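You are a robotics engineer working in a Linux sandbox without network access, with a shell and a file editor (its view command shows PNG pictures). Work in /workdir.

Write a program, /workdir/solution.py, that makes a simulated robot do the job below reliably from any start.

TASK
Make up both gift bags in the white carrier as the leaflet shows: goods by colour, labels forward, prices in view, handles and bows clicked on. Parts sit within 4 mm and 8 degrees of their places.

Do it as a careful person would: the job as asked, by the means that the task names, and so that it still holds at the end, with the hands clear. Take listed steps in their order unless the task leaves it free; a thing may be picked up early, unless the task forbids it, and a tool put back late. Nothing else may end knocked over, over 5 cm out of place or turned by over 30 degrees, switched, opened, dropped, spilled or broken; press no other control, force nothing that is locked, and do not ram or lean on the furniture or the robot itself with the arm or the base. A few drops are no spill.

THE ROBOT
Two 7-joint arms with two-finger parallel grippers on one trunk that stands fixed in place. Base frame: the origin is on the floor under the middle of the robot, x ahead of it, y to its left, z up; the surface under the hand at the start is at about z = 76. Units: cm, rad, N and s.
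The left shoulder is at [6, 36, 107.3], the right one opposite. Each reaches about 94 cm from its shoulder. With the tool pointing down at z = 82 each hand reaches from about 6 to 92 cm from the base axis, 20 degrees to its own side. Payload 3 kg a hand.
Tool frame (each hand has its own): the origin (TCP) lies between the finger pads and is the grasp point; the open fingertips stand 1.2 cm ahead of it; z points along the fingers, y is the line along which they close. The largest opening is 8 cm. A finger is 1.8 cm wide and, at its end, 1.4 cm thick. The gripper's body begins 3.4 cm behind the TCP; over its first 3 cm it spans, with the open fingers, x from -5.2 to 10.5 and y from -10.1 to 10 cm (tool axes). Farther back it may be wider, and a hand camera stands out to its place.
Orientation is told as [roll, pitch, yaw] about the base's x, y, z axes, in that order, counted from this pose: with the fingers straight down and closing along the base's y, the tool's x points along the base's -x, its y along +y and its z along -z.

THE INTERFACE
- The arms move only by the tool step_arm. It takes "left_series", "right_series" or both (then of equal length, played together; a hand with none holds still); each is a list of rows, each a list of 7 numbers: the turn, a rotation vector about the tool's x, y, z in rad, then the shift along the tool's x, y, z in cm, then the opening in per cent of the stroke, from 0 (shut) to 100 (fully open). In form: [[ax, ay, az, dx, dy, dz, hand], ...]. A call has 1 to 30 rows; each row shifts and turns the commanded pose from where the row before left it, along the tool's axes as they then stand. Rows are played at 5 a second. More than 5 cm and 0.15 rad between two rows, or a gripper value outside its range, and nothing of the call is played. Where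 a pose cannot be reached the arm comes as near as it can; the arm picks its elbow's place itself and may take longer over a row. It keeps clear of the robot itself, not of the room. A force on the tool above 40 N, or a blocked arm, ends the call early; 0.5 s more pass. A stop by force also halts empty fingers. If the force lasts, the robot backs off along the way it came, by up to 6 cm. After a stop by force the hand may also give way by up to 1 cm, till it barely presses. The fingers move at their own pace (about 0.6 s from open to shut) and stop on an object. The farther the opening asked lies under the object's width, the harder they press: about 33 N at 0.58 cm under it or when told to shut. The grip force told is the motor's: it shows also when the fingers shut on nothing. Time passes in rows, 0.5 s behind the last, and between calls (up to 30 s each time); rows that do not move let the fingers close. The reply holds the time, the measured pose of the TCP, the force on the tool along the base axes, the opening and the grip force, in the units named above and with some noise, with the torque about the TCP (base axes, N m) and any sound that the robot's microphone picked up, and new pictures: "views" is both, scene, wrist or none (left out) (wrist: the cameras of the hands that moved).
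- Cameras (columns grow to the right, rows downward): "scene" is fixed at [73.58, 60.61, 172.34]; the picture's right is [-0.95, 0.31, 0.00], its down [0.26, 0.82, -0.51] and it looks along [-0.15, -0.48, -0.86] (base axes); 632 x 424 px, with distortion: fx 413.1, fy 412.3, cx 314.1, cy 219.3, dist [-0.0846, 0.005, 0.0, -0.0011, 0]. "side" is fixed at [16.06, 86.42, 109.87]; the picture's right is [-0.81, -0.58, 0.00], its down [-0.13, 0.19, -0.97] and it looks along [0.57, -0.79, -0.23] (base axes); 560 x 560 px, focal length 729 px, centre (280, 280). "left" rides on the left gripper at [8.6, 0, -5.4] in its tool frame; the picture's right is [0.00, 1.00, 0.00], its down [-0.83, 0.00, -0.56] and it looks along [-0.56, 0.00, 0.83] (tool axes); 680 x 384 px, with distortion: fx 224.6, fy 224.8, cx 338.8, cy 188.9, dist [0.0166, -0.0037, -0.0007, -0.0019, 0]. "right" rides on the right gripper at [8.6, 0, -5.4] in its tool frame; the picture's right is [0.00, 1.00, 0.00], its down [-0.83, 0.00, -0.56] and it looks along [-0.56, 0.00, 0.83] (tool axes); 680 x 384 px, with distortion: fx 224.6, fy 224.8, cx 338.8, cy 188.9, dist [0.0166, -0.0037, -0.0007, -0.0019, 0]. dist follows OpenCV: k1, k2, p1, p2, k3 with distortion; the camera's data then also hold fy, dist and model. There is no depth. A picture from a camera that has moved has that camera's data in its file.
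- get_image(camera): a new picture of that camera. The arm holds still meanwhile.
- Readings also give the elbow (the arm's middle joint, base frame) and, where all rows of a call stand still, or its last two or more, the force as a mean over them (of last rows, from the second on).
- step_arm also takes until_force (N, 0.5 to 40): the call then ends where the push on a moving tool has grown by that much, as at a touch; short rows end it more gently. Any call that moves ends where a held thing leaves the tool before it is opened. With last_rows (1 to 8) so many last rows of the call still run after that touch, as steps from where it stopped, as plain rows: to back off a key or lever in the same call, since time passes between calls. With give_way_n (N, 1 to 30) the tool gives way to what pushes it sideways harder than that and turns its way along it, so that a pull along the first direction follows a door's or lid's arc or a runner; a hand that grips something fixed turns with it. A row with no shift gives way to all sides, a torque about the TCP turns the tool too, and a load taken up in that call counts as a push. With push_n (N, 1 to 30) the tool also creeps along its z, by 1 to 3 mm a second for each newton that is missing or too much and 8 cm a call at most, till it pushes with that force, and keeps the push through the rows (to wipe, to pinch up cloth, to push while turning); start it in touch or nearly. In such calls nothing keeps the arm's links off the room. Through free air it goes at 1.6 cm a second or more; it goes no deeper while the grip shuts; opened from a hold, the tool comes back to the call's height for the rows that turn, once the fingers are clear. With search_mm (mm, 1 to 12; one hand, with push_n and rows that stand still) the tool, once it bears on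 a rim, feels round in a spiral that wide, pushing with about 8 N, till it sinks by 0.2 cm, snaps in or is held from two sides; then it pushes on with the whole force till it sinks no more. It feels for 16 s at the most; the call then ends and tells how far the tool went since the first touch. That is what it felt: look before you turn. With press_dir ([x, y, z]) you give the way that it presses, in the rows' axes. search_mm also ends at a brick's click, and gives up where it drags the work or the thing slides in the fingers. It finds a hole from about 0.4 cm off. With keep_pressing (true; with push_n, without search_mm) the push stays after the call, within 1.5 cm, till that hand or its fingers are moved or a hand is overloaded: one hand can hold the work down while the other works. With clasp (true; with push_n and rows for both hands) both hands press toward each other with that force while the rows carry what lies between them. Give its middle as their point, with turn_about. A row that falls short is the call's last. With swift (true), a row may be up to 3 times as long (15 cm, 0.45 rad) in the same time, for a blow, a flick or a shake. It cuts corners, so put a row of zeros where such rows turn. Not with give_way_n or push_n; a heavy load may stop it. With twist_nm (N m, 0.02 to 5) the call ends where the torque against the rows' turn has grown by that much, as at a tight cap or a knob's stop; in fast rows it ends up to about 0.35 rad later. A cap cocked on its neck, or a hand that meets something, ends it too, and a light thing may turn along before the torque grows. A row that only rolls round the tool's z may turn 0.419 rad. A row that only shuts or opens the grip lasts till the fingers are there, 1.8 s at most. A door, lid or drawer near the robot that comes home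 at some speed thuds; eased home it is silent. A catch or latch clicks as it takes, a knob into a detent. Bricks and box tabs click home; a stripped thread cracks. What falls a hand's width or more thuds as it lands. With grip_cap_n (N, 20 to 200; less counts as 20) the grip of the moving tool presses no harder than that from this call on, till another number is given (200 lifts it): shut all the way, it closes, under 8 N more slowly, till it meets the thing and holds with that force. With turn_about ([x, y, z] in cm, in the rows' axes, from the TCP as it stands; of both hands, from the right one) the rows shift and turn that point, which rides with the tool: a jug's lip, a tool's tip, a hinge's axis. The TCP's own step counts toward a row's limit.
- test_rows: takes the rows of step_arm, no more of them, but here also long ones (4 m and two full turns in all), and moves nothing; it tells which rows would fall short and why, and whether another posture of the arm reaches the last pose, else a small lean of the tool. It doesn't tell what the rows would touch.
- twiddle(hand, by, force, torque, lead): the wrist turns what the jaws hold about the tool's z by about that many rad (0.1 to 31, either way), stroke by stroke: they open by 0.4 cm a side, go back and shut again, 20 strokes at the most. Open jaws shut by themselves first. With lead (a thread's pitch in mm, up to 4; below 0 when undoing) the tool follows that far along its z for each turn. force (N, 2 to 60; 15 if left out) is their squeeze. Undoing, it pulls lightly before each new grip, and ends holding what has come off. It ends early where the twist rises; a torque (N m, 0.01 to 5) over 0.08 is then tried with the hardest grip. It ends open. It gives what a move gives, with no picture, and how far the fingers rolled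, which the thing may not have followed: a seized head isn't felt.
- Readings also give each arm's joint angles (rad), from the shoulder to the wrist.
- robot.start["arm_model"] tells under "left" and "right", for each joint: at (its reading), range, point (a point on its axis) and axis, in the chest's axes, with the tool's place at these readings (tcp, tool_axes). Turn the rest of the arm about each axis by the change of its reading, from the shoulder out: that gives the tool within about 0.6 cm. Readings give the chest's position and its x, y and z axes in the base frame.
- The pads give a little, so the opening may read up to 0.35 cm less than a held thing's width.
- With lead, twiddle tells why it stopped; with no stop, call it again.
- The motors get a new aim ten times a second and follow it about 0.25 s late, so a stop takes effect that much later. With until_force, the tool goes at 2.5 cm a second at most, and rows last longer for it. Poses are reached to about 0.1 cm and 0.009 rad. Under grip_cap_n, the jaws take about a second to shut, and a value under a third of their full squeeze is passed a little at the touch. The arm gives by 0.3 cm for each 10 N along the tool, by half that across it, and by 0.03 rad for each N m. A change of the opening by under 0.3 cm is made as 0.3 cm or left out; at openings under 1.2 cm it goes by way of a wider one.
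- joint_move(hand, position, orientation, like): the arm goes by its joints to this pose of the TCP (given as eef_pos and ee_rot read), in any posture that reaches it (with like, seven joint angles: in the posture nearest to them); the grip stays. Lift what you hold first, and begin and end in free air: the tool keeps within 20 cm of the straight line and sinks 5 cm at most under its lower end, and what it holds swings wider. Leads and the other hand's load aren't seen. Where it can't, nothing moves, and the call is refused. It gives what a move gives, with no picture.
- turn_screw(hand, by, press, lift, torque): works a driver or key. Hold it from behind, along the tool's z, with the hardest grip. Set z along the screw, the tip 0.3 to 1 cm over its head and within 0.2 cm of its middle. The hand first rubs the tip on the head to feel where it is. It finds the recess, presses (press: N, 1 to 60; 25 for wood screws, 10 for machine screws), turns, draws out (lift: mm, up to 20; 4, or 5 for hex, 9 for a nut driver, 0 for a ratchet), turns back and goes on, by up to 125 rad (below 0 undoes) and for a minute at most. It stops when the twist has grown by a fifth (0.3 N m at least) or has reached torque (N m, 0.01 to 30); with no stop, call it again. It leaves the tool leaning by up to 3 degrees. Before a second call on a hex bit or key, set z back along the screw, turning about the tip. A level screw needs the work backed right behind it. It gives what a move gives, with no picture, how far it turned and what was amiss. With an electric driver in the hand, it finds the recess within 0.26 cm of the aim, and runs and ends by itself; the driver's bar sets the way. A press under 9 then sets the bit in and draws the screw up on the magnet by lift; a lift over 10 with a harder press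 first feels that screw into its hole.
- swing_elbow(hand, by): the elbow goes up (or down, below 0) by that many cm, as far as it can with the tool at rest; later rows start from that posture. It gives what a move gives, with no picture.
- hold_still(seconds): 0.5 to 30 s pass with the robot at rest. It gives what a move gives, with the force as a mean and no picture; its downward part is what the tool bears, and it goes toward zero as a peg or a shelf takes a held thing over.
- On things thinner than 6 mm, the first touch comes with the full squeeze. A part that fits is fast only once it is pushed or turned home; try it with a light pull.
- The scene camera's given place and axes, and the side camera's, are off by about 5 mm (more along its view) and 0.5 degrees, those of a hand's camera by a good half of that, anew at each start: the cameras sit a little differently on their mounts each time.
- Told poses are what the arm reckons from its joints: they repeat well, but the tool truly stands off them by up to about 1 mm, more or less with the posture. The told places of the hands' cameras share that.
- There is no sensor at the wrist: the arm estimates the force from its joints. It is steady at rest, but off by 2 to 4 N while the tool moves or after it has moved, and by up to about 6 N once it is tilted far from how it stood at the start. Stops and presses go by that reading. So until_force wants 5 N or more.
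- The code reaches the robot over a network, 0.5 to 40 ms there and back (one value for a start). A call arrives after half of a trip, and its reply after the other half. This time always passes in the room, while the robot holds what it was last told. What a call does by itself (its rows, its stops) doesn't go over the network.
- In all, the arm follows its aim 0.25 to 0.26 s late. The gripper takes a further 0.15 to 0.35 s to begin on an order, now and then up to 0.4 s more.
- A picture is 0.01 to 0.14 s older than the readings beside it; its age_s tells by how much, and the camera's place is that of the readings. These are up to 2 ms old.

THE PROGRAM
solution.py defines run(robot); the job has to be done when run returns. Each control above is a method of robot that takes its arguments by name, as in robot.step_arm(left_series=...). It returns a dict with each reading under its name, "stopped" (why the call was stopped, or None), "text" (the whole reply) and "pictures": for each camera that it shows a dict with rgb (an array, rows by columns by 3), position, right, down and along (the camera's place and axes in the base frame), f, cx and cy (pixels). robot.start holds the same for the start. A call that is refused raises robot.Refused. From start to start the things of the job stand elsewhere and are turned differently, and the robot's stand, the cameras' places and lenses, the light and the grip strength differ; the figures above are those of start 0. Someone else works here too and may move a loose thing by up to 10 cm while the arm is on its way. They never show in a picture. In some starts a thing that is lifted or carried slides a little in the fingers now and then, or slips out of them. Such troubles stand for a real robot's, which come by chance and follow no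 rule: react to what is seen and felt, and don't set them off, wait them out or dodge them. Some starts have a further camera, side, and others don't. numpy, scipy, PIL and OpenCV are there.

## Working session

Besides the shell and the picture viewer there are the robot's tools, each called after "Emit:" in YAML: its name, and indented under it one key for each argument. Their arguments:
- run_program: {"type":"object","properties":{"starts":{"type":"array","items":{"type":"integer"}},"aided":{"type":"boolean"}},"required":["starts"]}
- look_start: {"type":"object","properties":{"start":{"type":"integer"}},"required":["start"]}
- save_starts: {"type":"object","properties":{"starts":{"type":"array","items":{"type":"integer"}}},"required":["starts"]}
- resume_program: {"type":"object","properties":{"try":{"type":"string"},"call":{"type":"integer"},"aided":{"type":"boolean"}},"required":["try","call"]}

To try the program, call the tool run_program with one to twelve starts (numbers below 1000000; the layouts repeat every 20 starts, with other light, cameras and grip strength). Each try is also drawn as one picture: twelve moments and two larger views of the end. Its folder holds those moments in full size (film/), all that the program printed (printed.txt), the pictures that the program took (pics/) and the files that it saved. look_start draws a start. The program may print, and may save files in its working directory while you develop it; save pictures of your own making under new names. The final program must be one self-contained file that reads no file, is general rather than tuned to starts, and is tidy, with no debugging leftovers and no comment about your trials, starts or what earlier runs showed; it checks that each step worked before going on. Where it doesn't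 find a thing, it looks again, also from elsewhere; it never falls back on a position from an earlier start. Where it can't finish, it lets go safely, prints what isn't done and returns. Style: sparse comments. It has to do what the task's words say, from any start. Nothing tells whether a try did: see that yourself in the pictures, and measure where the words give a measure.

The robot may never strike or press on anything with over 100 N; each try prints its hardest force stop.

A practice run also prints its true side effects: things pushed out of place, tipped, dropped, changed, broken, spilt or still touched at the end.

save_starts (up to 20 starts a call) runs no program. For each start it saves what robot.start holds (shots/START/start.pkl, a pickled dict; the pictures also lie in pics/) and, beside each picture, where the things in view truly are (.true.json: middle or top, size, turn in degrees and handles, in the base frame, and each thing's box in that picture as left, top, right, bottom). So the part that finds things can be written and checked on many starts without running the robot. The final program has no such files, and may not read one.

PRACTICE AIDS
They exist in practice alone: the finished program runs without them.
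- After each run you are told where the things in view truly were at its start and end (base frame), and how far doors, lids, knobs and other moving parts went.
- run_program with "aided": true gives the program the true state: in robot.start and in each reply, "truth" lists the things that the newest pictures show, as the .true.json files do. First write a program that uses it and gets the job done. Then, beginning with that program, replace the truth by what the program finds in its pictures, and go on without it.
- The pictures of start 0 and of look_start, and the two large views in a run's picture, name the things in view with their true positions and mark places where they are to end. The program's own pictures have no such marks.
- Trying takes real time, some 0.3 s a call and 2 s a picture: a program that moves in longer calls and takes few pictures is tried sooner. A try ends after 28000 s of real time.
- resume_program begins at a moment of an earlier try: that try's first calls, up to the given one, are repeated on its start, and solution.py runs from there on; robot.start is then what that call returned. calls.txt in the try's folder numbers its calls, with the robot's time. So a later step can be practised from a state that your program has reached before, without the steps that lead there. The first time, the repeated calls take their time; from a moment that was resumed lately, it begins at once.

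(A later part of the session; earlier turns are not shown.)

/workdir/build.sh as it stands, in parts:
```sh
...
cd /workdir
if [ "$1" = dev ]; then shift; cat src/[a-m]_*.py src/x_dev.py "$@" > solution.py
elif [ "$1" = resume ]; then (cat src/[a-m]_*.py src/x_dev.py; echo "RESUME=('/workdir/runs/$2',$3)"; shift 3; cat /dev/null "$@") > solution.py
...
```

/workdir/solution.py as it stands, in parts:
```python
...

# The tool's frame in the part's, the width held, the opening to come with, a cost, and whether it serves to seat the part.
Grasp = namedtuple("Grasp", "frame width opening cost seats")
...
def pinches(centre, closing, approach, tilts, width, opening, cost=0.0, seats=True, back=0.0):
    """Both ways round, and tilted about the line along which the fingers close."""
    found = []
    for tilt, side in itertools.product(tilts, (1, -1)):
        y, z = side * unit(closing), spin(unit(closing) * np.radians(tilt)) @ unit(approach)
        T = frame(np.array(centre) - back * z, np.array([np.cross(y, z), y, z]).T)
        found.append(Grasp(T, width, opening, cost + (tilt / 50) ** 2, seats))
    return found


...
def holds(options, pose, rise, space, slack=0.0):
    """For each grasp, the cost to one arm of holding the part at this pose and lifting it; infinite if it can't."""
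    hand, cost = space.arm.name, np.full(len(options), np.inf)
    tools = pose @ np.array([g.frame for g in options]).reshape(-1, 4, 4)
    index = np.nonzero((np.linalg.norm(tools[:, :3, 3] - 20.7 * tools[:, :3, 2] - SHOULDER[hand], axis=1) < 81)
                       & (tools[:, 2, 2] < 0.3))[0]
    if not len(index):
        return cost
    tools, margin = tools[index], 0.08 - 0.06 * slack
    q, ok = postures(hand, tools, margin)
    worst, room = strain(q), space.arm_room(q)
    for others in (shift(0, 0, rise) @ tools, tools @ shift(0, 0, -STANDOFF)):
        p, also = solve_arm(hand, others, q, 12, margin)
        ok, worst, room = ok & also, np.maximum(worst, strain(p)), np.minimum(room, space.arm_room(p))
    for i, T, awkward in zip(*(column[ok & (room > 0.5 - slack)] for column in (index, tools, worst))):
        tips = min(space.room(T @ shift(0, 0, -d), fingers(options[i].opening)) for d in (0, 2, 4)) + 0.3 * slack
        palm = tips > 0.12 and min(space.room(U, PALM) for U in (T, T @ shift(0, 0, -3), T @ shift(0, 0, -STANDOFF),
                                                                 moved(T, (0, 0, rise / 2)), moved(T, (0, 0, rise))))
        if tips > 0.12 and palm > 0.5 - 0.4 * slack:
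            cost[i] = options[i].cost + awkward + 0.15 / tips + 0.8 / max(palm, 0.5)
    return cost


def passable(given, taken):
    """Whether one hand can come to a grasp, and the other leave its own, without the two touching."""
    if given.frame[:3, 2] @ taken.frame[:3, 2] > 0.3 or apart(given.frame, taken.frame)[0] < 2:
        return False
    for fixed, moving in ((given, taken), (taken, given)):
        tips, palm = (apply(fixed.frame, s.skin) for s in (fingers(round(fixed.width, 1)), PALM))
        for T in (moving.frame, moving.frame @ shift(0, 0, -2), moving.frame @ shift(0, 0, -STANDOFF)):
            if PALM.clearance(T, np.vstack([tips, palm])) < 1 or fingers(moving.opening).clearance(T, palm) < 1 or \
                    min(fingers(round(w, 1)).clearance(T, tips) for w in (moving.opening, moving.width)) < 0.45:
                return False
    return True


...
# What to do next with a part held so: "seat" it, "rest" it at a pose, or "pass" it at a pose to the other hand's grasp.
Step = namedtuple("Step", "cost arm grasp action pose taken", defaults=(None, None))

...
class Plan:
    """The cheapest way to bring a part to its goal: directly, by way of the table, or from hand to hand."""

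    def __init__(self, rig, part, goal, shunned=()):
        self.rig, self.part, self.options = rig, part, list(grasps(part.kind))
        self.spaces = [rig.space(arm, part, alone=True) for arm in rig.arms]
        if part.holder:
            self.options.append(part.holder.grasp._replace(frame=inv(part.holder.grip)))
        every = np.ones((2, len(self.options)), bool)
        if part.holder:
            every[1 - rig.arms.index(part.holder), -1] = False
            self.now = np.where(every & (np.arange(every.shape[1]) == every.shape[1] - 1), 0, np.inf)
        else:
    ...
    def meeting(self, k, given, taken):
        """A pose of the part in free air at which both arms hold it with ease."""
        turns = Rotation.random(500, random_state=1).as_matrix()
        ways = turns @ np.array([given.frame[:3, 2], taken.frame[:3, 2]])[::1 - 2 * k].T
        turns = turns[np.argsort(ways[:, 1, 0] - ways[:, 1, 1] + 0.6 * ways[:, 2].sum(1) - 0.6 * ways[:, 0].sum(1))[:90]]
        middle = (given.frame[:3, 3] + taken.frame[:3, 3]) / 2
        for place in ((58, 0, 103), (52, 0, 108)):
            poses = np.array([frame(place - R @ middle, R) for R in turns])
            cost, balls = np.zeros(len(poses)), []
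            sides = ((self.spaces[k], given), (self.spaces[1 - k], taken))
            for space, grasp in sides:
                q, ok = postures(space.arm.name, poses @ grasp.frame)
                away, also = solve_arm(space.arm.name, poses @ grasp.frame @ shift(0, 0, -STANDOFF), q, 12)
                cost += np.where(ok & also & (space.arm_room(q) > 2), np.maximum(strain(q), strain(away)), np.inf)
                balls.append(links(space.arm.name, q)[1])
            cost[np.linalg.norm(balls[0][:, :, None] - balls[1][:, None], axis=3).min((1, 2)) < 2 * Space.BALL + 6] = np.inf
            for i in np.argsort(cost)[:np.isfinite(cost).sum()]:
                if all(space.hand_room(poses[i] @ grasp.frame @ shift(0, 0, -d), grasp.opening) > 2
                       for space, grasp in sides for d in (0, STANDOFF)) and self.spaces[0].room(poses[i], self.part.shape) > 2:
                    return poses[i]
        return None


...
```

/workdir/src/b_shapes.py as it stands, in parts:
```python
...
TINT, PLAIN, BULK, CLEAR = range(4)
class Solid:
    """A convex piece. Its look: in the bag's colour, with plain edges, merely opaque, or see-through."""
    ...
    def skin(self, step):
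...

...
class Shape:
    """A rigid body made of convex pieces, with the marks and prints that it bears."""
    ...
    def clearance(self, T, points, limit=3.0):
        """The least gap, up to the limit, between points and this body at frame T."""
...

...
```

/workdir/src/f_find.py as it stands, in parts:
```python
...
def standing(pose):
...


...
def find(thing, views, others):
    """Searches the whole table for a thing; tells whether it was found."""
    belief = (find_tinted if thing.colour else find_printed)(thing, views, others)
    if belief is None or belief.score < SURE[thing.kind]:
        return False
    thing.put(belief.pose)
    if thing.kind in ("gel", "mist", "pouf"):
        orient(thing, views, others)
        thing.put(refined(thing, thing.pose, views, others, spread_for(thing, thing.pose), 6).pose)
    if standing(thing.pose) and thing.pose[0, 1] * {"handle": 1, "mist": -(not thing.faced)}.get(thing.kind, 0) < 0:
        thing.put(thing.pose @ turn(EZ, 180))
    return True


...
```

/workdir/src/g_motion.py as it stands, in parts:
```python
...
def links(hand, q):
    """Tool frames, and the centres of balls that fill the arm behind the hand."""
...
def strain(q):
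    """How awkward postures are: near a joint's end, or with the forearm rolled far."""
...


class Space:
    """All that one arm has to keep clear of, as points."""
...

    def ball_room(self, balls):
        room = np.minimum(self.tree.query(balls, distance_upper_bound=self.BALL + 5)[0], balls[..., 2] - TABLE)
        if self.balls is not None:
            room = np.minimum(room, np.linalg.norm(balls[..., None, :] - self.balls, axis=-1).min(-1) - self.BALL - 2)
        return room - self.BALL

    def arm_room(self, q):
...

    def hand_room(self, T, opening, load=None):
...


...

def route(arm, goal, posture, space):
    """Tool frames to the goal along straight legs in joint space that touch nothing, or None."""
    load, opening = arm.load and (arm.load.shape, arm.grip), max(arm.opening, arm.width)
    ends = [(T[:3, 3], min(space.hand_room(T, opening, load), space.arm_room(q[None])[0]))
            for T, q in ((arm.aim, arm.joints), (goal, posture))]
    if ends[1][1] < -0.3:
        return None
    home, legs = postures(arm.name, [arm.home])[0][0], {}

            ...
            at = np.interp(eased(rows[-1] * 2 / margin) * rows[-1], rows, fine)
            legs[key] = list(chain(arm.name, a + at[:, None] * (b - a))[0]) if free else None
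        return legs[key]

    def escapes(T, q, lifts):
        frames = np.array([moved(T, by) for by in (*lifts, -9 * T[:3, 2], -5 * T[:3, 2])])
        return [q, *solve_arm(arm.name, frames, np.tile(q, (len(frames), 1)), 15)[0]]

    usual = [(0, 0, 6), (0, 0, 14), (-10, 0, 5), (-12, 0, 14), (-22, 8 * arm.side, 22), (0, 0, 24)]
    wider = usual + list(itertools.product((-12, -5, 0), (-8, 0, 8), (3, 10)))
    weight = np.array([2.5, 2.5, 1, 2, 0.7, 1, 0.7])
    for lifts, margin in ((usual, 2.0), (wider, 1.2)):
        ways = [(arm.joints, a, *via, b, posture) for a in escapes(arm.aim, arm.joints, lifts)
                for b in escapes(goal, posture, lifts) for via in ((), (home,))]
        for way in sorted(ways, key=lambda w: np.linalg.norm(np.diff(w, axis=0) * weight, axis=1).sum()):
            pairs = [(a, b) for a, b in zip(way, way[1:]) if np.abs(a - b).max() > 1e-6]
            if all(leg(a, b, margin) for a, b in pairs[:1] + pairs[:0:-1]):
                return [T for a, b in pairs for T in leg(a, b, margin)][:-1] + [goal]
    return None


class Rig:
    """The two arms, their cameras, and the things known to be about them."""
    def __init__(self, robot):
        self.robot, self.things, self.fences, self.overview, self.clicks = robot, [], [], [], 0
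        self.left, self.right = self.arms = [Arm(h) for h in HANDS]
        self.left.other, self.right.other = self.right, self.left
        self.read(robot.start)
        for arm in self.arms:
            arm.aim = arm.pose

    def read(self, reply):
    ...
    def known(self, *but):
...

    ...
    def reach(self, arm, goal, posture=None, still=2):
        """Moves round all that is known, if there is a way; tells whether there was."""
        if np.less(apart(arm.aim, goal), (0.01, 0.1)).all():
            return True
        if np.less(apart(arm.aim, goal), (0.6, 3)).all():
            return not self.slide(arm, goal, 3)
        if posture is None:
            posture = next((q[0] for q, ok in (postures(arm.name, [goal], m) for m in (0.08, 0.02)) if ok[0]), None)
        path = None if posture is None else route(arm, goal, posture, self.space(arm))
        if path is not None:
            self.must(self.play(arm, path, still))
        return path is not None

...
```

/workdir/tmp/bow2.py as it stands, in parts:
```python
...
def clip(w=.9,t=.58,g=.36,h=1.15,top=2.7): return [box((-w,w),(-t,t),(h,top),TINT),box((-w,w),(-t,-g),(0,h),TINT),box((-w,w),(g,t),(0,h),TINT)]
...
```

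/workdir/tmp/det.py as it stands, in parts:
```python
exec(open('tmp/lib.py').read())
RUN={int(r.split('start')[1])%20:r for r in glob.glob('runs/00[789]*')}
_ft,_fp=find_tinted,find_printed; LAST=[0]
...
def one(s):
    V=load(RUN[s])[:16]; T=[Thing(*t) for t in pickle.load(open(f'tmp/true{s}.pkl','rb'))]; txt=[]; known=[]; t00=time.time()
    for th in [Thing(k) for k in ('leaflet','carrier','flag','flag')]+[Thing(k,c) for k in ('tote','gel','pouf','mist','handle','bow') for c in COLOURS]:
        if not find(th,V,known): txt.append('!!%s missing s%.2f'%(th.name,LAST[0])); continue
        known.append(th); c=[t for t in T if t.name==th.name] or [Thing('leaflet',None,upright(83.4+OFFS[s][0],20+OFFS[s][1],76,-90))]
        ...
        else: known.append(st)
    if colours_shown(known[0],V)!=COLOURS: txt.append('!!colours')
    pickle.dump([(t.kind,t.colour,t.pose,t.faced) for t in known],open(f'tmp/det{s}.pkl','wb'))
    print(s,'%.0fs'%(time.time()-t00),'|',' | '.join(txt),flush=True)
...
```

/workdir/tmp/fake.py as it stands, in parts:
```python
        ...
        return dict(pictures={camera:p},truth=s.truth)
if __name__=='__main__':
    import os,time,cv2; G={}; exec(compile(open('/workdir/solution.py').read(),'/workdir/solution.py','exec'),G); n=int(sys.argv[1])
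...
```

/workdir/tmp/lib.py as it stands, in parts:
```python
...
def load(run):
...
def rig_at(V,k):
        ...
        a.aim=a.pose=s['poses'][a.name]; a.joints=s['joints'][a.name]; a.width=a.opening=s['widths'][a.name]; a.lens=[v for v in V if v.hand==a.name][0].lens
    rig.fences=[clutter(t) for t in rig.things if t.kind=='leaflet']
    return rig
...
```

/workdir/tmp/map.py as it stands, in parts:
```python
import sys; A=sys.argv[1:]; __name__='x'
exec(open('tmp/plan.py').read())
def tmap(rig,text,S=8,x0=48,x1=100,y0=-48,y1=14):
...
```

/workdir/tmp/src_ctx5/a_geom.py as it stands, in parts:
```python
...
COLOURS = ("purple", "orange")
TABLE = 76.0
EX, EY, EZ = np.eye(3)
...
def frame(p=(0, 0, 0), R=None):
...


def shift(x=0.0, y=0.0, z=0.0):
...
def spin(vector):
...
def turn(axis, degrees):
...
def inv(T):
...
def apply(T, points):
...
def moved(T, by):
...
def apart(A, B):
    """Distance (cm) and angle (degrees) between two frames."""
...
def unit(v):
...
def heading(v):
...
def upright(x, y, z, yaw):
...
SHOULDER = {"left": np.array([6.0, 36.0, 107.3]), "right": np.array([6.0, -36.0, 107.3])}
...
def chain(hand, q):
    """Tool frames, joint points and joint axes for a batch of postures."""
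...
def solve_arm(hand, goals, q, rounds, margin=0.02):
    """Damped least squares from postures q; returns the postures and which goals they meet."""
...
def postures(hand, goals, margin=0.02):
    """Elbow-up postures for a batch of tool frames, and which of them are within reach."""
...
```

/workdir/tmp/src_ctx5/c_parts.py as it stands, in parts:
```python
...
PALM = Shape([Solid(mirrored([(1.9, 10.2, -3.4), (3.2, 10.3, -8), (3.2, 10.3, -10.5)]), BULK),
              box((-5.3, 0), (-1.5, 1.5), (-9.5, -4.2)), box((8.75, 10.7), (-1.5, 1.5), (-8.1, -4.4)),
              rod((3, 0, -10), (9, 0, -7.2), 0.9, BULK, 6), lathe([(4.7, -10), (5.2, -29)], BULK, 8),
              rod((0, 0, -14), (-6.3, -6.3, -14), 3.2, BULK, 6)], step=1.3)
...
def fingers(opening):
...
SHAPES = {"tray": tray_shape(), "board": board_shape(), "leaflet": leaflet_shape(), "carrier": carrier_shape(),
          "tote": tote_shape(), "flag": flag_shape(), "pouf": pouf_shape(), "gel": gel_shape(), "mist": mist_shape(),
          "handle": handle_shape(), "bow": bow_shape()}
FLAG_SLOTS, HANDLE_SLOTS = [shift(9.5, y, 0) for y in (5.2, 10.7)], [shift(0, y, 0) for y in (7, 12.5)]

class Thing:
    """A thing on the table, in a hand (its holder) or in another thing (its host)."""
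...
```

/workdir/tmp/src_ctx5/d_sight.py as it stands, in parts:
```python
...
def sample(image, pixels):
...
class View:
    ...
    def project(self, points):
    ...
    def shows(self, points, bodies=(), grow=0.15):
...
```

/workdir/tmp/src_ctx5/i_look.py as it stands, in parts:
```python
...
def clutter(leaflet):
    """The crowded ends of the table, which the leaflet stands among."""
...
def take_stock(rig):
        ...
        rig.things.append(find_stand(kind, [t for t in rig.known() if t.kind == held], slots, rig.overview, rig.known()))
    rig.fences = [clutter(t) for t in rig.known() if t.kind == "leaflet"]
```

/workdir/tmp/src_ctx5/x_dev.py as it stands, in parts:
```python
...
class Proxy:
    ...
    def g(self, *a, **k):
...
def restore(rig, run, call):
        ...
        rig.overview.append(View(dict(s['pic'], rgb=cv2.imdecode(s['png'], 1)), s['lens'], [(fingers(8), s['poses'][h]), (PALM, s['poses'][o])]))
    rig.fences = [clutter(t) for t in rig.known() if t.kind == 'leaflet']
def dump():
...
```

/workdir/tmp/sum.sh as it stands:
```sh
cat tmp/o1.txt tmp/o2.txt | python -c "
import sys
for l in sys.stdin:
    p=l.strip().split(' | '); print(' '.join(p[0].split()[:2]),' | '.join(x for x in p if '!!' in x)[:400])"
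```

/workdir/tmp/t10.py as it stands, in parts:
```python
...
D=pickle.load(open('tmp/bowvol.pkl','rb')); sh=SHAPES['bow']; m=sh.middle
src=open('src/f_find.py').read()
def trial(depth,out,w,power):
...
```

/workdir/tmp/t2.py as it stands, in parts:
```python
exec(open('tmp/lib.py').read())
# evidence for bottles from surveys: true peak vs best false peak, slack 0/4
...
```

View /workdir/tmp/o.png

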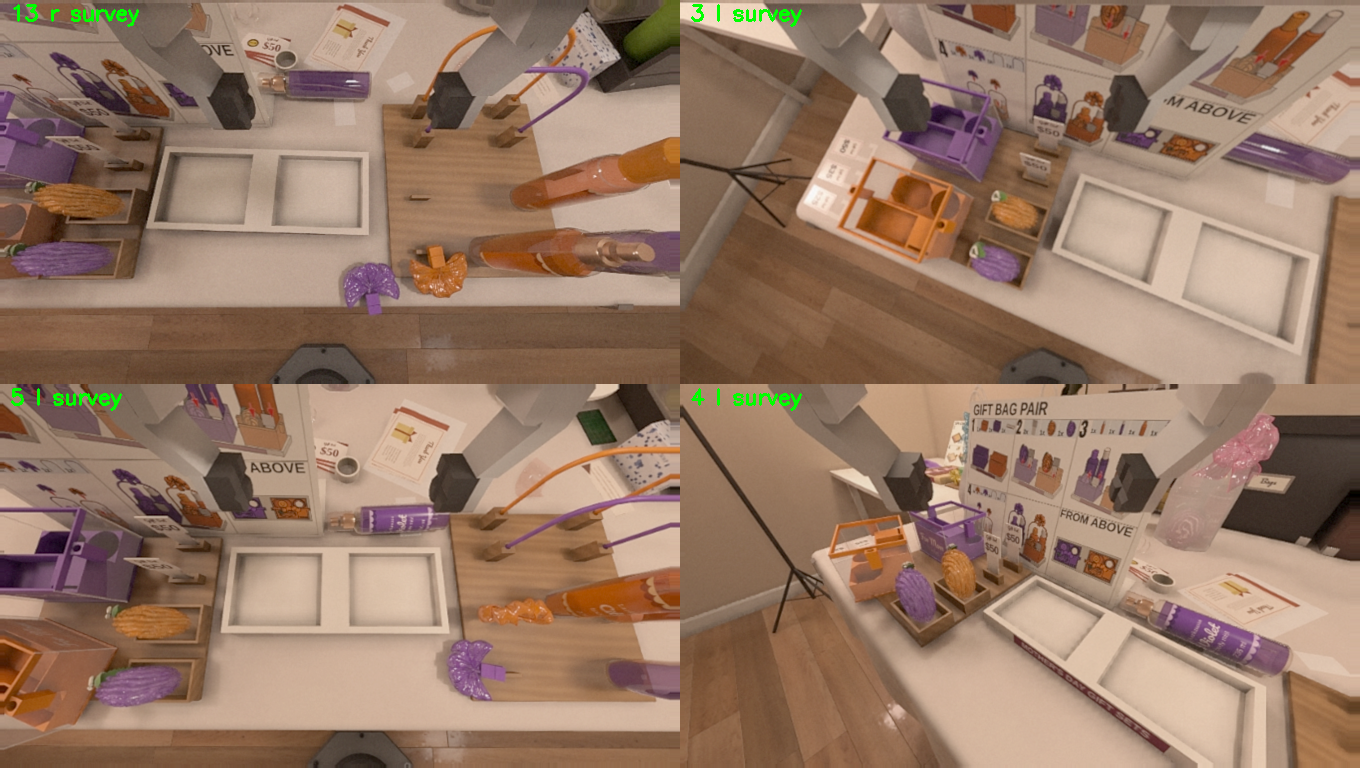

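```bash
cd /workdir && export OMP_NUM_THREADS=1 OPENBLAS_NUM_THREADS=1; cat > src/h_plan.py <<'E'


# ---------------------------------------------------------------- ways to hold each part

# What a grasp is good for: to seat the part, to carry it and hand it over, or only to lay it elsewhere.
SEATS, CARRIES, SHIFTS = range(3)
# The tool's frame in the part's, the width held, the opening to come with, a cost and the use.
Grasp = namedtuple("Grasp", "frame width opening cost use")
STANDOFF = 6.0
BOTTLES = ("gel", "mist")


def pinches(centre, closing, approach, tilts, width, opening, cost=0.0, use=SEATS, back=0.0):
    """Both ways round, and tilted about the line along which the fingers close."""
    found = []
    for tilt, side in itertools.product(tilts, (1, -1)):
        y, z = side * unit(closing), spin(unit(closing) * np.radians(tilt)) @ unit(approach)
        T = frame(np.array(centre) - back * z, np.array([np.cross(y, z), y, z]).T)
        found.append(Grasp(T, width, opening, cost + (tilt / 50) ** 2, use))
    return found


def fan(limit, step=15):
    return np.arange(-limit, limit + 1, step)


def cap_pinches(height, width):
    return [g for a in range(0, 180, 15) for g in pinches((0, 0, height), turn(EZ, a)[:3, 0], -EZ, fan(60), width, width + 2.2)]


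def nips(skin, centre):
    """Pinches on a flat part from either face, wherever two of its edges lie about parallel."""
    found = []
    for angle, side, lean, tilt in itertools.product(range(0, 180, 12), (90, -90), fan(15), fan(30)):
        R = (turn(EY, angle) @ turn(EX, side + lean) @ turn(EY, tilt))[:3, :3]
        local = (skin - centre) @ R
        for aside, back in itertools.product(np.arange(-4.2, 4.3, 0.7), (0.2, 0.8)):
            tcp = aside * turn(EY, angle)[:3, 0] @ R - back * EZ
            beyond = np.maximum(np.abs(local[:, 0] - tcp[0]) - 0.9, local[:, 2] - tcp[2] - 1.2)
            inner, outer = local[beyond < -0.3, 1], local[beyond < 0.3, 1]
            if len(inner) > 20 and 1.5 < np.ptp(outer) < min(np.ptp(inner) + 0.55, 7.05):
                tcp[1] = (outer.min() + outer.max()) / 2
                cost = 2 * (np.ptp(outer) - np.ptp(inner)) + back / 2 + abs(aside) / 6 + (lean / 25) ** 2 + (tilt / 50) ** 2
                found += [Grasp(frame(centre + R @ tcp, R) @ turn(EZ, flip), np.ptp(inner), min(8, np.ptp(outer) + 1.2), cost, SHIFTS)
                          for flip in (0, 180)]
    return found


@lru_cache(None)
def grasps(kind):
    found, shape = [], SHAPES[kind]
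    if kind == "tote":
        for s in (-1, 1):
            for y in (-2.2, 2.2):
                found += pinches((s * 6.3, y, 8.6), EX, -EZ, fan(45), 0.3, 2.2, 0.2)
            found += pinches((0, s * 5.2, 8.6), EY, -EZ, fan(45), 0.3, 2.2)
    elif kind == "flag":
        found += pinches((0, 0, 8), EX, -EZ, fan(60, 7.5), 4.2, 6.0, back=0.2)
        found += pinches((0, 0, 8), EY, -EZ, fan(90), 0.2, 2.0, back=0.5)
        found += pinches((0, 0, 3.8), EY, EZ, (-90, -60, 60, 90), 0.2, 2.0, use=CARRIES)
    elif kind == "pouf":
        found += pinches((0, 0, 6.9), EY, -EZ, fan(45), 3.7, 5.4, back=0.9)
    elif kind == "gel":
        found += cap_pinches(15.4, 3.6)
        for s, z in itertools.product((-1, 1), (6, 8, 10)):
            found += pinches((0, 0, z), EX, (0, s, -0.27), fan(30), 6.6, 8, 1, CARRIES, 0.4)
    elif kind == "mist":
        found += cap_pinches(17.5, 3.1)
        for a, z, (use, back) in itertools.product(fan(35, 5), (5.5, 7.5, 9.5), ((CARRIES, 0.5), (SHIFTS, 1.1), (SHIFTS, 1.6))):
            across, toward = turn(EZ, a)[:3, :2].T
            found += pinches((0, 0, z), across, -toward, fan(30), 4.5, 5.9, back + abs(z - 7.5) / 4 + abs(a) / 50, use, back)
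    elif kind == "handle":
        found += pinches((0, 0, 16.1), EY, -EZ, fan(60, 7.5), 0.5, 2.4)
        for s in (-1, 1):
            found += pinches((0, 0, 16.1), EZ, s * EY, fan(45), 0.5, 2.4, 0.5, CARRIES)
            found += pinches((s * 5.78, 0, 14.78), EY, (-s, 0, -1), fan(45), 0.5, 2.4, 0.2, CARRIES)
            for closing, approach in ((EY, -s * EX), (EX, EY), (EX, -EY)):
                found += pinches((s * 7.1, 0, 10), closing, approach, fan(45), 0.5, 2.4, 0.5, CARRIES)
    elif kind == "bow":
        found += pinches((0, 0, 4.6), EY, -EZ, fan(90), 3.8, 5.4, back=0.9)
        for s in (-1, 1):
            found += pinches((s * 2.2, 0, 4), EY, -s * EX, fan(30), 3.0, 5.4, 0.5, CARRIES, 0.3)
            for back in (0, 0.5, 1.0):
                found += pinches((0, 0, 0.15), EX, (0, s, 0.4), fan(40, 10), 1.8, 3.2, 0.3 + back, CARRIES, back)
        found += nips(np.vstack([solid.skin(0.15) for solid in (*shape.solids[:3], RIBBON.solids[0])]), np.array([0, 0, 4.0]))
    return [g for g in found if fingers(round(g.opening, 1)).clearance(g.frame, shape.skin) > 0.1
            and PALM.clearance(g.frame, shape.skin) > 0.15]


def holds(options, pose, rise, space, slack=0.0):
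    """For each grasp, the cost to one arm of holding the part at this pose and lifting it; infinite if it can't."""
    hand, cost = space.arm.name, np.full(len(options), np.inf)
    tools = pose @ np.array([g.frame for g in options]).reshape(-1, 4, 4)
    index = np.nonzero((np.linalg.norm(tools[:, :3, 3] - 20.7 * tools[:, :3, 2] - SHOULDER[hand], axis=1) < 81)
                       & (tools[:, 2, 2] < 0.3))[0]
    if not len(index):
        return cost
    tools, margin = tools[index], 0.08 - 0.06 * slack
    solved = [postures(hand, T, margin) for T in (shift(0, 0, rise) @ tools, tools @ shift(0, 0, -STANDOFF))]
    solved.append(solve_arm(hand, tools, solved[1][0], 12, margin))
    ok = np.all([met & (space.arm_room(q) > 0.5 - slack) for q, met in solved], 0)
    least = np.max([strain(q) for q, _ in solved], 0) + [options[i].cost for i in index]
    rough = 0
    for n in np.nonzero(ok)[0][np.argsort(least[ok])]:
        grasp, T = options[index[n]], tools[n]
        if grasp.use == SHIFTS and rough > 20:
            continue
        ways = [T @ shift(0, 0, -d) for d in (0, 3, STANDOFF)] + [moved(T, (0, 0, f * rise)) for f in (0.5, 1)]
        tips = space.least(fingers(round(grasp.opening, 1)), [T @ shift(0, 0, -d) for d in (0, 2, 4)], 0.12 - 0.3 * slack)
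        palm = tips and space.least(PALM, ways, 0.5 - 0.4 * slack)
        if palm:
            cost[index[n]] = least[n] + 0.15 / (tips + 0.12) + 0.8 / (palm + 0.5)
            rough += grasp.use == SHIFTS
    return cost


def passable(given, taken):
    """Whether one hand can come to a grasp, and the other leave its own, without the two touching."""
    if SHIFTS in (given.use, taken.use) or given.frame[:3, 2] @ taken.frame[:3, 2] > 0.3 or apart(given.frame, taken.frame)[0] < 2:
        return False
    for fixed, moving in ((given, taken), (taken, given)):
        tips, palm = (apply(fixed.frame, s.skin) for s in (fingers(round(fixed.width, 1)), PALM))
        for T in (moving.frame, moving.frame @ shift(0, 0, -2), moving.frame @ shift(0, 0, -STANDOFF)):
            if PALM.clearance(T, np.vstack([tips, palm])) < 1 or fingers(moving.opening).clearance(T, palm) < 1 or \
                    min(fingers(round(w, 1)).clearance(T, tips) for w in (moving.opening, moving.width)) < 0.45:
                return False
    return True


# ---------------------------------------------------------------- planning a part's way to its seat

# Where each part sits in its host; how high it is lifted from the table, and how high above its seat it is lined up.
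SEAT = {"flag": shift(4.42, -4.4, 4.5), "pouf": shift(-1.9, -2.6, 4.5), "gel": shift(-2.62, 2.6, 0.45),
        "mist": shift(3.66, 2.6, 0.45), "handle": shift(0, 0, 6.6), "bow": shift(0, 0, 15.2)}
POCKETS = shift(-8.75, 0, 0.95), shift(8.75, 0, 0.95)
LIFT = {"tote": 3, "flag": 3, "pouf": 3.5, "gel": 2.5, "mist": 2.5, "handle": 5.5, "bow": 3}
HOVER = {"tote": 2.9, "flag": 6.2, "pouf": 6.4, "gel": 10.4, "mist": 10.4, "handle": 9.3, "bow": 2.8}
# How far each part may be tipped forward to stay put on the table.
AT_REST = {"tote": (0,), "flag": (), "pouf": (0,), "gel": (0, 90, -90), "mist": (0, 90), "handle": (), "bow": (82, -82)}

# What to do next with a part held so: "seat" it, "rest" it at a pose, or "pass" it at a pose to the other hand's grasp.
Step = namedtuple("Step", "cost arm grasp action pose taken", defaults=(None, None))


def lift_of(part):
    return (HOVER if part.host else LIFT)[part.kind]


def cheapest(costs, count):
    return [i for i in np.argsort(costs)[:count] if np.isfinite(costs[i])]


class Plan:
    """The cheapest way to bring a part to its goal: directly, by way of the table, or from hand to hand.

    With no goal, the part is only to be put down, upright if it can stand.
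    """

    def __init__(self, rig, part, goal, shunned=()):
        self.rig, self.part, self.goal, self.options = rig, part, goal, list(grasps(part.kind))
        self.spaces, self.count = [rig.space(arm, part, alone=True) for arm in rig.arms], len(self.options)
        self.fits = lru_cache(None)(lambda i, j: passable(self.options[i], self.options[j]))
        if part.holder:
            self.options.append(part.holder.grasp._replace(frame=inv(part.holder.grip)))
        self.uses = np.array([[g.use for g in self.options]] * 2)
        self.penalty = np.array([[2.0 * sum(a is arm and g is grasp for a, g in shunned) for grasp in self.options] for arm in rig.arms])
        if part.holder:
            self.penalty[1 - rig.arms.index(part.holder), -1] = np.inf
            self.now = np.where(np.arange(len(self.options)) == self.count, self.penalty, np.inf)
        else:
            fit_for = (self.uses == SEATS) == standing(part.pose) if part.kind in BOTTLES else self.uses >= SEATS
            self.now = self.holds(part.pose, lift_of(part), fit_for) + self.penalty
        seating = (self.uses == SEATS) & np.isfinite(self.penalty)
        self.last = np.where(seating, 0, np.inf) if goal is None else self.holds(goal, HOVER[part.kind], seating)

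    def holds(self, pose, rise, wanted):
        cost = np.full(wanted.shape, np.inf)
        for row, space, wish in zip(cost, self.spaces, wanted):
            for slack, index in enumerate((np.nonzero(wish[:self.count])[0], self.count + np.nonzero(wish[self.count:])[0])):
                row[index] = holds([self.options[i] for i in index], pose, rise, space, slack)
        return cost

    def step(self, costs, extra, *action):
        k, i = np.unravel_index(costs.argmin(), costs.shape)
        return Step(costs[k, i] + extra, self.rig.arms[k], self.options[i], *action)

    def best(self):
        step = self.step(self.now + self.last, np.inf if self.goal is None else 0, "seat")
        self.last[:, self.count:] = np.inf
        if np.isinf(step.cost) or step.cost > 6 and not self.part.holder:
            if self.goal is not None and self.part.kind in ("flag", "handle", "bow"):
                step = min([step, *self.passes()], key=lambda s: s.cost)
            if step.cost > 12 or step.action == "seat":
                step = min([step, *self.rests()], key=lambda s: s.cost)
        return step if np.isfinite(step.cost) else None

    def onward(self):
        """What is left to do, for each grasp by which the part might be picked up lying."""
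        cost = np.full(self.last.shape, np.inf)
        for k, i in np.argwhere(self.uses[:, :self.count] == CARRIES):
            if self.part.kind in BOTTLES or self.goal is None:
                cost[k, i] = 6
            else:
                cost[k, i] = next((3 + self.last[1 - k, j] for j in cheapest(self.last[1 - k], 8) if self.fits(i, j)), np.inf)
        return cost

    def rests(self):
        kind, steps = self.part.kind, []
        for tip in AT_REST[kind] if np.isfinite(self.now).any() else ():
            onward, leeway = self.onward() if tip else self.last, shift(0, 0, 0.6 * (kind == "bow"))
            for poses in free_places(self.rig, self.part, tip, self.spaces[0], 0 if self.goal is not None else self.part.middle[1]):
                for pose in poses:
                    put = self.now + self.holds(leeway @ pose, LIFT[kind], np.isfinite(self.now))
                    if np.isfinite(put).any():
                        after = (self.holds(pose, LIFT[kind], np.isfinite(onward)) + onward).min()
                        steps.append(self.step(put, 3 + after, "rest", pose))
                if any(s.cost < self.now.min() + onward.min() + 8 for s in steps):
                    return steps
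        return steps

    def passes(self):
        options, ways, now = self.options, [], np.where(self.uses == SHIFTS, np.inf, self.now)
        first, last = ([cheapest(row, 14) for row in costs] for costs in (now, self.last + self.penalty))
        for k in (0, 1):
            ways += [(now[k, i] + self.last[1 - k, j] + self.penalty[1 - k, j] + 3, k, i, j) for i in first[k] for j in last[1 - k]]
            ways += [(now[k, i] + self.last[k, j] + options[m].cost + self.penalty[1 - k, m] + 7, k, i, m, j)
                     for i in first[k] for j in last[k] for m in np.nonzero(self.uses[k, :self.count] != SHIFTS)[0]]
        meet = lru_cache(None)(lambda k, i, j: self.meeting(k, options[i], options[j]))
        for cost, k, *chain in sorted(ways):
            pairs = list(zip(chain, chain[1:]))
            if all(self.fits(*pair) for pair in pairs) and all(meet((k + n) % 2, *pair) is not None for n, pair in enumerate(pairs)):
                return [Step(cost, self.rig.arms[k], options[chain[0]], "pass", meet(k, *pairs[0]), options[chain[1]])]
            if meet.cache_info().currsize > 25:
                break
        return []

    def meeting(self, k, given, taken):
        """A pose of the part in free air at which both arms hold it with ease."""
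        turns = Rotation.random(500, random_state=1).as_matrix()
        ways = turns @ np.array([given.frame[:3, 2], taken.frame[:3, 2]])[::1 - 2 * k].T
        turns = turns[np.argsort(ways[:, 1, 0] - ways[:, 1, 1] + 0.6 * ways[:, 2].sum(1) - 0.6 * ways[:, 0].sum(1))[:90]]
        middle = (given.frame[:3, 3] + taken.frame[:3, 3]) / 2
        for place in ((self.rig.brink + 6, 0, 101), (self.rig.brink + 6, 0, 108), (52, 0, 108)):
            poses = np.array([frame(place - R @ middle, R) for R in turns])
            cost, balls = np.zeros(len(poses)), []
            sides = ((self.spaces[k], given), (self.spaces[1 - k], taken))
            for space, grasp in sides:
                (q, ok), (away, also) = (postures(space.arm.name, poses @ grasp.frame @ shift(0, 0, -d), 0.08) for d in (0, STANDOFF))
                cost += np.where(ok & also & (space.arm_room(q) > 2), np.maximum(strain(q), strain(away)), np.inf)
                balls.append(links(space.arm.name, q)[1])
            cost[np.linalg.norm(balls[0][:, :, None] - balls[1][:, None], axis=3).min((1, 2)) < 2 * Space.BALL + 6] = np.inf
            for i in cheapest(cost, None):
                if all(space.hand_room(poses[i] @ grasp.frame @ shift(0, 0, -d), grasp.opening) > 2
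                       for space, grasp in sides for d in (0, STANDOFF)) and self.spaces[0].room(poses[i], self.part.shape) > 2:
                    return poses[i]
        return None


def ground(rig, points):
    """The height of the bare cloth or board at points of the table top; nan where there is neither."""
    bare, seen = np.zeros((2, len(points)))
    for view in rig.overview:
        shown = view.shows(points) & (unit(view.pose[:3, 3] - points)[:, 2] > 0.8)
        bare, seen = bare + shown * (sample(view.pale, view.project(points)[:, None])[:, 0] > 0.6), seen + shown
    heights = np.where(bare > 0.6 * seen, TABLE, np.nan)
    for stand in rig.known():
        if stand.kind in ("tray", "board"):
            heights[(np.abs(apply(inv(stand.pose), points)[:, :2]) < stand.shape.high[:2]).all(1)] = TABLE + 0.8
    return heights


def free_places(rig, part, tip, space, side):
    """For a few places with room for a part that is tipped so, the handiest first: the poses it can have there."""
    shape, corner = SHAPES[part.kind], np.array([36, -66, TABLE])
    tipped = turn(EX, tip) @ frame(-shape.middle)
    tipped = shift(0, 0, -apply(tipped, shape.corners)[:, 2].min()) @ tipped
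    heights = ground(rig, corner + np.c_[np.argwhere(np.ones((60, 133))), np.zeros(60 * 133)]).reshape(60, 133)
    places = np.array([(x, y, TABLE) for x in np.arange(50, 80, 2.0) for y in np.arange(-50, 51, 2.0)])
    room = space.tree.query(places + (0, 0, 4.5))[0]
    cost = np.abs(places[:, 1] - side) / 10 + np.abs(places[:, 0] - 62) / 10 + 3 / np.clip(room - 3.5, 0.1, 6)
    foot, done = apply(tipped, shape.skin[::5]) * (1, 1, 0), []
    foot += 1.5 * unit(foot)
    for place in places[np.argsort(cost)]:
        if len(done) < 6 and all(np.linalg.norm(place - other) > 8 for other in done):
            poses = []
            for yaw in range(-180, 180, 30):
                under = heights[tuple(np.round(apply(upright(*place, yaw), foot) - corner).astype(int).T[:2])]
                if np.ptp(under) == 0 and space.room(upright(*place[:2], under[0] + 1.2, yaw) @ tipped, shape) > 1:
                    poses.append(upright(*place[:2], under[0], yaw) @ tipped)
            if len(poses) > 3:
                done.append(place)
                yield poses
E
python - <<'E'
def sub(f,a,b,n=1):
    s=open(f).read(); assert s.count(a)>=1,(f,a); open(f,'w').write(s.replace(a,b) if n==0 else s.replace(a,b,n))
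sub('src/c_parts.py','''FLAG_SLOTS, HANDLE_SLOTS =''','''RIBBON = Shape([Solid(np.vstack([solid.corners for solid in SHAPES["bow"].solids[3:]]), BULK)])
FLAG_SLOTS, HANDLE_SLOTS =''')
sub('src/g_motion.py','''    def ball_room(self, balls):''','''    def least(self, shape, frames, need):
        """What a body has to spare, beyond the clearance needed, at the tightest of these frames; else zero."""
        spare = np.inf
        for T in frames:
            spare = min(spare, self.room(T, shape) - need)
            if spare <= 0:
                return 0
        return spare

    def ball_room(self, balls):''')
sub('src/g_motion.py','''        self.left, self.right = self.arms =''','''        self.brink = 0.0
        self.left, self.right = self.arms =''')
sub('src/g_motion.py','def route(arm, goal, posture, space):','def route(arm, goal, posture, space, brink):')
sub('src/g_motion.py','route(arm, goal, posture, self.space(arm))','route(arm, goal, posture, self.space(arm), self.brink)')
sub('src/g_motion.py','''    usual = [(0, 0, 6)''','''    def length(way):
        """A load is kept over the table where that can be done."""
        overhang = bool(load) and np.clip(brink + 4 - chain(arm.name, np.array(way))[0][:, 0, 3], 0, 5).sum()
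        return np.linalg.norm(np.diff(way, axis=0) * (2.5, 2.5, 1, 2, 0.7, 1, 0.7), axis=1).sum() + overhang

    usual = [(0, 0, 6)''')
sub('src/g_motion.py','''    weight = np.array([2.5, 2.5, 1, 2, 0.7, 1, 0.7])
''','')
sub('src/g_motion.py','sorted(ways, key=lambda w: np.linalg.norm(np.diff(w, axis=0) * weight, axis=1).sum())','sorted(ways, key=length)')
sub('src/i_look.py','''    rig.fences = [clutter(t) for t in rig.known() if t.kind == "leaflet"]
''','''    survey_table(rig)


def survey_table(rig):
    """Notes the table's front edge, and its crowded ends."""
    rig.fences = [clutter(t) for t in rig.known() if t.kind == "leaflet"]
    xs = np.arange(42.0, 70)
    level = np.isfinite(ground(rig, np.array([(x, y, TABLE) for x in xs for y in range(-20, 21, 2)]))).reshape(len(xs), -1)
    rig.brink = xs[np.argmax(level.mean(1) > 0.5)]
''')
sub('src/x_dev.py',"    rig.fences = [clutter(t) for t in rig.known() if t.kind == 'leaflet']","    survey_table(rig)")
sub('tmp/lib.py',"    rig.fences=[clutter(t) for t in rig.things if t.kind=='leaflet']","    survey_table(rig)")
sub('tmp/plan.py',"; rig.fences=[clutter(t) for t in D if t.kind=='leaflet']","""; survey_table(rig)
    for t in T:
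        if t.kind=='bow' or t.kind=='mist' and not standing(t.pose):
            t.pose=[d for d in D if d.name==t.name][0].pose
            if t.kind=='mist': t.pose=t.pose@turn(EZ,heading(t.pose[2,:2])-90)""")
sub('tmp/plan.py',"st is None: txt","st is None: txt")
sub('tmp/plan.py',"txt+='_'; continue","txt+='_%d,%d%s '%(*p.middle[:2],'' if standing(p.pose) else 'ly')\n        if st.action=='rest' and not p.holder and txt[-1]==' ':\n            if goal is None and standing(p.pose): break\n            continue\n        elif not p.holder: pass\n        elif 0: pass")
E
cat > tmp/plan.py <<'E'
exec(open('tmp/lib.py').read())
RUN={int(r.split('start')[1])%20:r for r in glob.glob('runs/00[789]*')}
def world(s):
    rig=Rig(type('R',(),{'start':pickle.load(open(f'shots/{s}/start.pkl','rb'))})); rig.overview=load(RUN[s])[:16]
    D=[Thing(*t[:3]) for t in pickle.load(open(f'tmp/det{s}.pkl','rb'))]; T=[Thing(*t) for t in pickle.load(open(f'tmp/true{s}.pkl','rb'))]
    rig.things=T+[t for t in D if t.kind in('leaflet','tray','board')]; survey_table(rig)
    for t in T:
        if t.kind=='flag': t.pose=upright(*t.pose[:3,3],heading(t.pose[:3,0]))
        if t.kind=='bow' or t.kind=='mist' and not standing(t.pose):
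            t.pose=[d for d in D if d.name==t.name][0].pose
            if t.kind=='mist': t.pose=t.pose@turn(EZ,heading(t.pose[2,:2])-90)
    for f,c in zip(sorted([t for t in T if t.kind=='flag'],key=lambda t:t.pose[0,3]),('orange','purple')): f.name=c+' flag'
    return rig,{t.name:t for t in rig.things}
def simulate(rig,p,goal):
    txt=''
    for _ in range(8):
        st=Plan(rig,p,goal).best()
        if st is None: txt+='!!NONE'; break
        if not p.holder: txt+='%s(%.1f w%.1f%s)'%(st.arm.name[0].upper(),st.cost,st.grasp.width,'~'*(st.grasp.use==SHIFTS)); a,g=st.arm,st.grasp
        elif st.action=='seat': break
        elif st.action=='rest':
            p.holder.load=None; p.holder=None; p.pose=st.pose; txt+='_%d,%d%s_'%(*p.middle[:2],'' if standing(p.pose) else 'ly')
            if goal is None and standing(p.pose): break
            continue
        else: p.holder.load=None; a,g=p.holder.other,st.taken; p.pose=st.pose; txt+='>'+a.name[0].upper()+'%.0f'%np.degrees(np.arccos(-g.frame[2,2]))
        p.holder=a; a.load=p; a.grasp=g; a.grip=inv(g.frame)
    if p.holder: p.holder.load=None; p.holder=None
    return txt
if __name__=='__main__':
  for s in map(int,sys.argv[2:]):
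    rig,by=world(s); out=[]; t0=time.time()
    for p in rig.things:
        if p.kind=='mist' and not standing(p.pose) and (sys.argv[1]=='all' or 'mist' in sys.argv[1]): out.append('early '+simulate(rig,p,None))
    for k in ('tote','flag','pouf','gel','mist','handle','bow'):
        for c in (('orange','purple') if k in('tote','flag','pouf') else COLOURS):
            p=by[c+' '+k]; goal=by['carrier'].pose@POCKETS[COLOURS.index(c)] if k=='tote' else by[c+(' handle' if k=='bow' else ' tote')].pose@SEAT[k]
            if sys.argv[1]=='all' or k in sys.argv[1]: out.append(c[0]+'.'+k[:2]+' '+simulate(rig,p,goal))
            p.pose=goal
    print(s,'%.0fs e%d'%(time.time()-t0,rig.brink),' '.join(o for o in out),flush=True)
E
cat > tmp/t1.py <<'E'
exec(open('tmp/lib.py').read())
import collections
for k in ('bow','mist','gel'):
    t=time.time(); G=grasps(k); print(k,time.time()-t,collections.Counter((g.use,round(g.width)) for g in G))
E
python tmp/t1.py; (timeout 500 python tmp/plan.py bow 1 2 4 5 > tmp/w1.txt 2>&1 &  timeout 500 python tmp/plan.py mist 11 19 > tmp/w2.txt 2>&1; wait); cat tmp/w1.txt tmp/w2.txt
```

```text
bow 2.4297449588775635 Counter({(2, 6): 1917, (2, 7): 1546, (2, 5): 1133, (2, 4): 194, (2, 2): 156, (1, 2): 92, (0, 4): 26, (1, 3): 20})
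mist 0.42992377281188965 Counter({(2, 4): 750, (1, 4): 317, (0, 3): 216})
gel 0.05947446823120117 Counter({(0, 4): 216, (1, 7): 38})
1 18s e55 p.bo R(12.0 w6.8~)_60,0ly_R(5.7 w1.8)>L0 o.bo R(12.0 w6.7~)_60,0ly_L(5.2 w1.8)>R0
2 5s e60 p.bo R(5.0 w1.8)>L15 o.bo R(7.8 w1.8)>L45
4 8s e55 p.bo R(5.4 w1.8)>L0 o.bo R(12.3 w6.7~)_60,-4ly_L(5.3 w1.8)>R0
Traceback (most recent call last):
  File "/workdir/tmp/plan.py", line 31, in <module>
    rig,by=world(s); out=[]; t0=time.time()
           ~~~~~^^^
  File "/workdir/tmp/plan.py", line 10, in world
    t.pose=[d for d in D if d.name==t.name][0].pose
           ~~~~~~~~~~~~~~~~~~~~~~~~~~~~~~~~^^^
IndexError: list index out of range
Traceback (most recent call last):
  File "/workdir/tmp/plan.py", line 31, in <module>
    rig,by=world(s); out=[]; t0=time.time()
           ~~~~~^^^
  File "/workdir/tmp/plan.py", line 10, in world
    t.pose=[d for d in D if d.name==t.name][0].pose
           ~~~~~~~~~~~~~~~~~~~~~~~~~~~~~~~~^^^
IndexError: list index out of range
```

```bash
cd /workdir && export OMP_NUM_THREADS=1 OPENBLAS_NUM_THREADS=1; python - <<'E'
def sub(f,a,b,n=1):
    s=open(f).read(); assert s.count(a)>=1,(f,a); open(f,'w').write(s.replace(a,b) if n==0 else s.replace(a,b,n))
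sub('src/f_find.py','''    if thing.kind in ("gel", "mist", "pouf"):
        orient''','''    if thing.kind == "mist" and not standing(thing.pose):
        thing.put(thing.pose @ turn(EZ, heading(thing.pose[2, :2]) - 90))
        thing.faced = False
    elif thing.kind in ("gel", "mist", "pouf"):
        orient''')
E
(timeout 560 python tmp/det.py 11 19 5 0 1 2 3 > tmp/o1.txt 2>&1 &  timeout 560 python tmp/det.py 4 6 7 8 9 10 12 > tmp/o2.txt 2>&1; wait); bash tmp/sum.sh
```

```text
11 45s 
19 45s !!l.leaf 1.96/1 s3.54
5 46s 
0 45s 
1 45s 
2 45s 
3 46s 
4 46s 
6 46s 
7 47s !!p.gel 0.76/86 s0.39 unfaced
8 44s 
9 45s !!o.gel 0.23/7 s0.38
10 47s !!o.bow 0.41/41 s0.54
12 46s !!o.bow 0.19/10 s0.58
```

```bash
cd /workdir && export OMP_NUM_THREADS=1 OPENBLAS_NUM_THREADS=1; (timeout 560 python tmp/det.py 13 14 15 > tmp/o1.txt 2>&1;  timeout 400 python tmp/plan.py mist 11 19 > tmp/w1.txt 2>&1 ) &  (timeout 560 python tmp/det.py 16 17 18 > tmp/o2.txt 2>&1; timeout 400 python tmp/plan.py bow 5 6 7 8 9 10 11 12 19 0 3 > tmp/w2.txt 2>&1); wait; bash tmp/sum.sh; cat tmp/w1.txt tmp/w2.txt;  python tmp/plan.py bow 13 14 15 16 17 18
```

```text
13 46s 
14 45s 
15 44s 
16 46s 
17 37s !!p.gel 0.42/0 s0.40 | !!o.gel 0.46/13 s0.52 unfaced | !!p.hand 0.41/0 s0.48 | !!o.bow 0.41/7 s0.60
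18 46s 
11 4s e55 early !!NONE p.mi !!NONE o.mi R(0.6 w3.1)
19 6s e50 early L(9.3 w4.5)_54,2_ p.mi L(0.7 w3.1) o.mi R(0.6 w3.1)
5 8s e50 p.bo R(7.4 w1.8)>L60 o.bo !!NONE
6 11s e55 p.bo L(14.2 w1.8~)_60,2ly_R(5.2 w1.8)>L0 o.bo R(0.9 w3.8)
7 13s e59 p.bo R(11.6 w7.0~)_78,-31ly_R(5.7 w1.8)>L15 o.bo R(8.4 w1.8)>L60
8 4s e59 p.bo R(4.9 w1.8)>L15 o.bo R(6.4 w1.8)>L45
9 10s e55 p.bo R(11.5 w7.0~)_60,0ly_R(5.7 w1.8)>L0 o.bo R(0.9 w3.8)
10 9s e59 p.bo R(3.0 w3.8) o.bo R(13.0 w4.8~)_64,-8ly_L(5.6 w1.8)>R15
11 5s e55 p.bo R(5.6 w1.8)>L0 o.bo L(5.3 w1.8)>R0
12 3s e59 p.bo L(1.4 w3.8) o.bo R(6.2 w1.8)>L30
19 11s e50 p.bo L(11.7 w6.7~)_56,0ly_R(5.3 w1.8)>L0 o.bo R(0.9 w3.8)
0 4s e55 p.bo R(8.7 w1.8)>L60 o.bo R(0.9 w3.8)
3 4s e59 p.bo R(5.4 w1.8)>L15 o.bo R(8.2 w3.8)>L112>R15
13 6s e55 p.bo L(8.1 w1.8)>R60 o.bo R(0.6 w3.8)
14 2s e59 p.bo R(7.2 w1.8)>L60 o.bo R(0.9 w3.8)
15 9s e50 p.bo L(4.9 w1.8)>R15 o.bo R(11.4 w6.9~)_62,-46ly_R(5.2 w1.8)>L0
16 4s e59 p.bo R(6.1 w1.8)>L30 o.bo R(10.6 w1.8)>L60>R45
17 4s e54 p.bo R(5.9 w1.8)>L15 o.bo R(1.0 w3.8)
18 3s e55 p.bo R(8.6 w1.8)>L60 o.bo R(0.9 w3.8)
```

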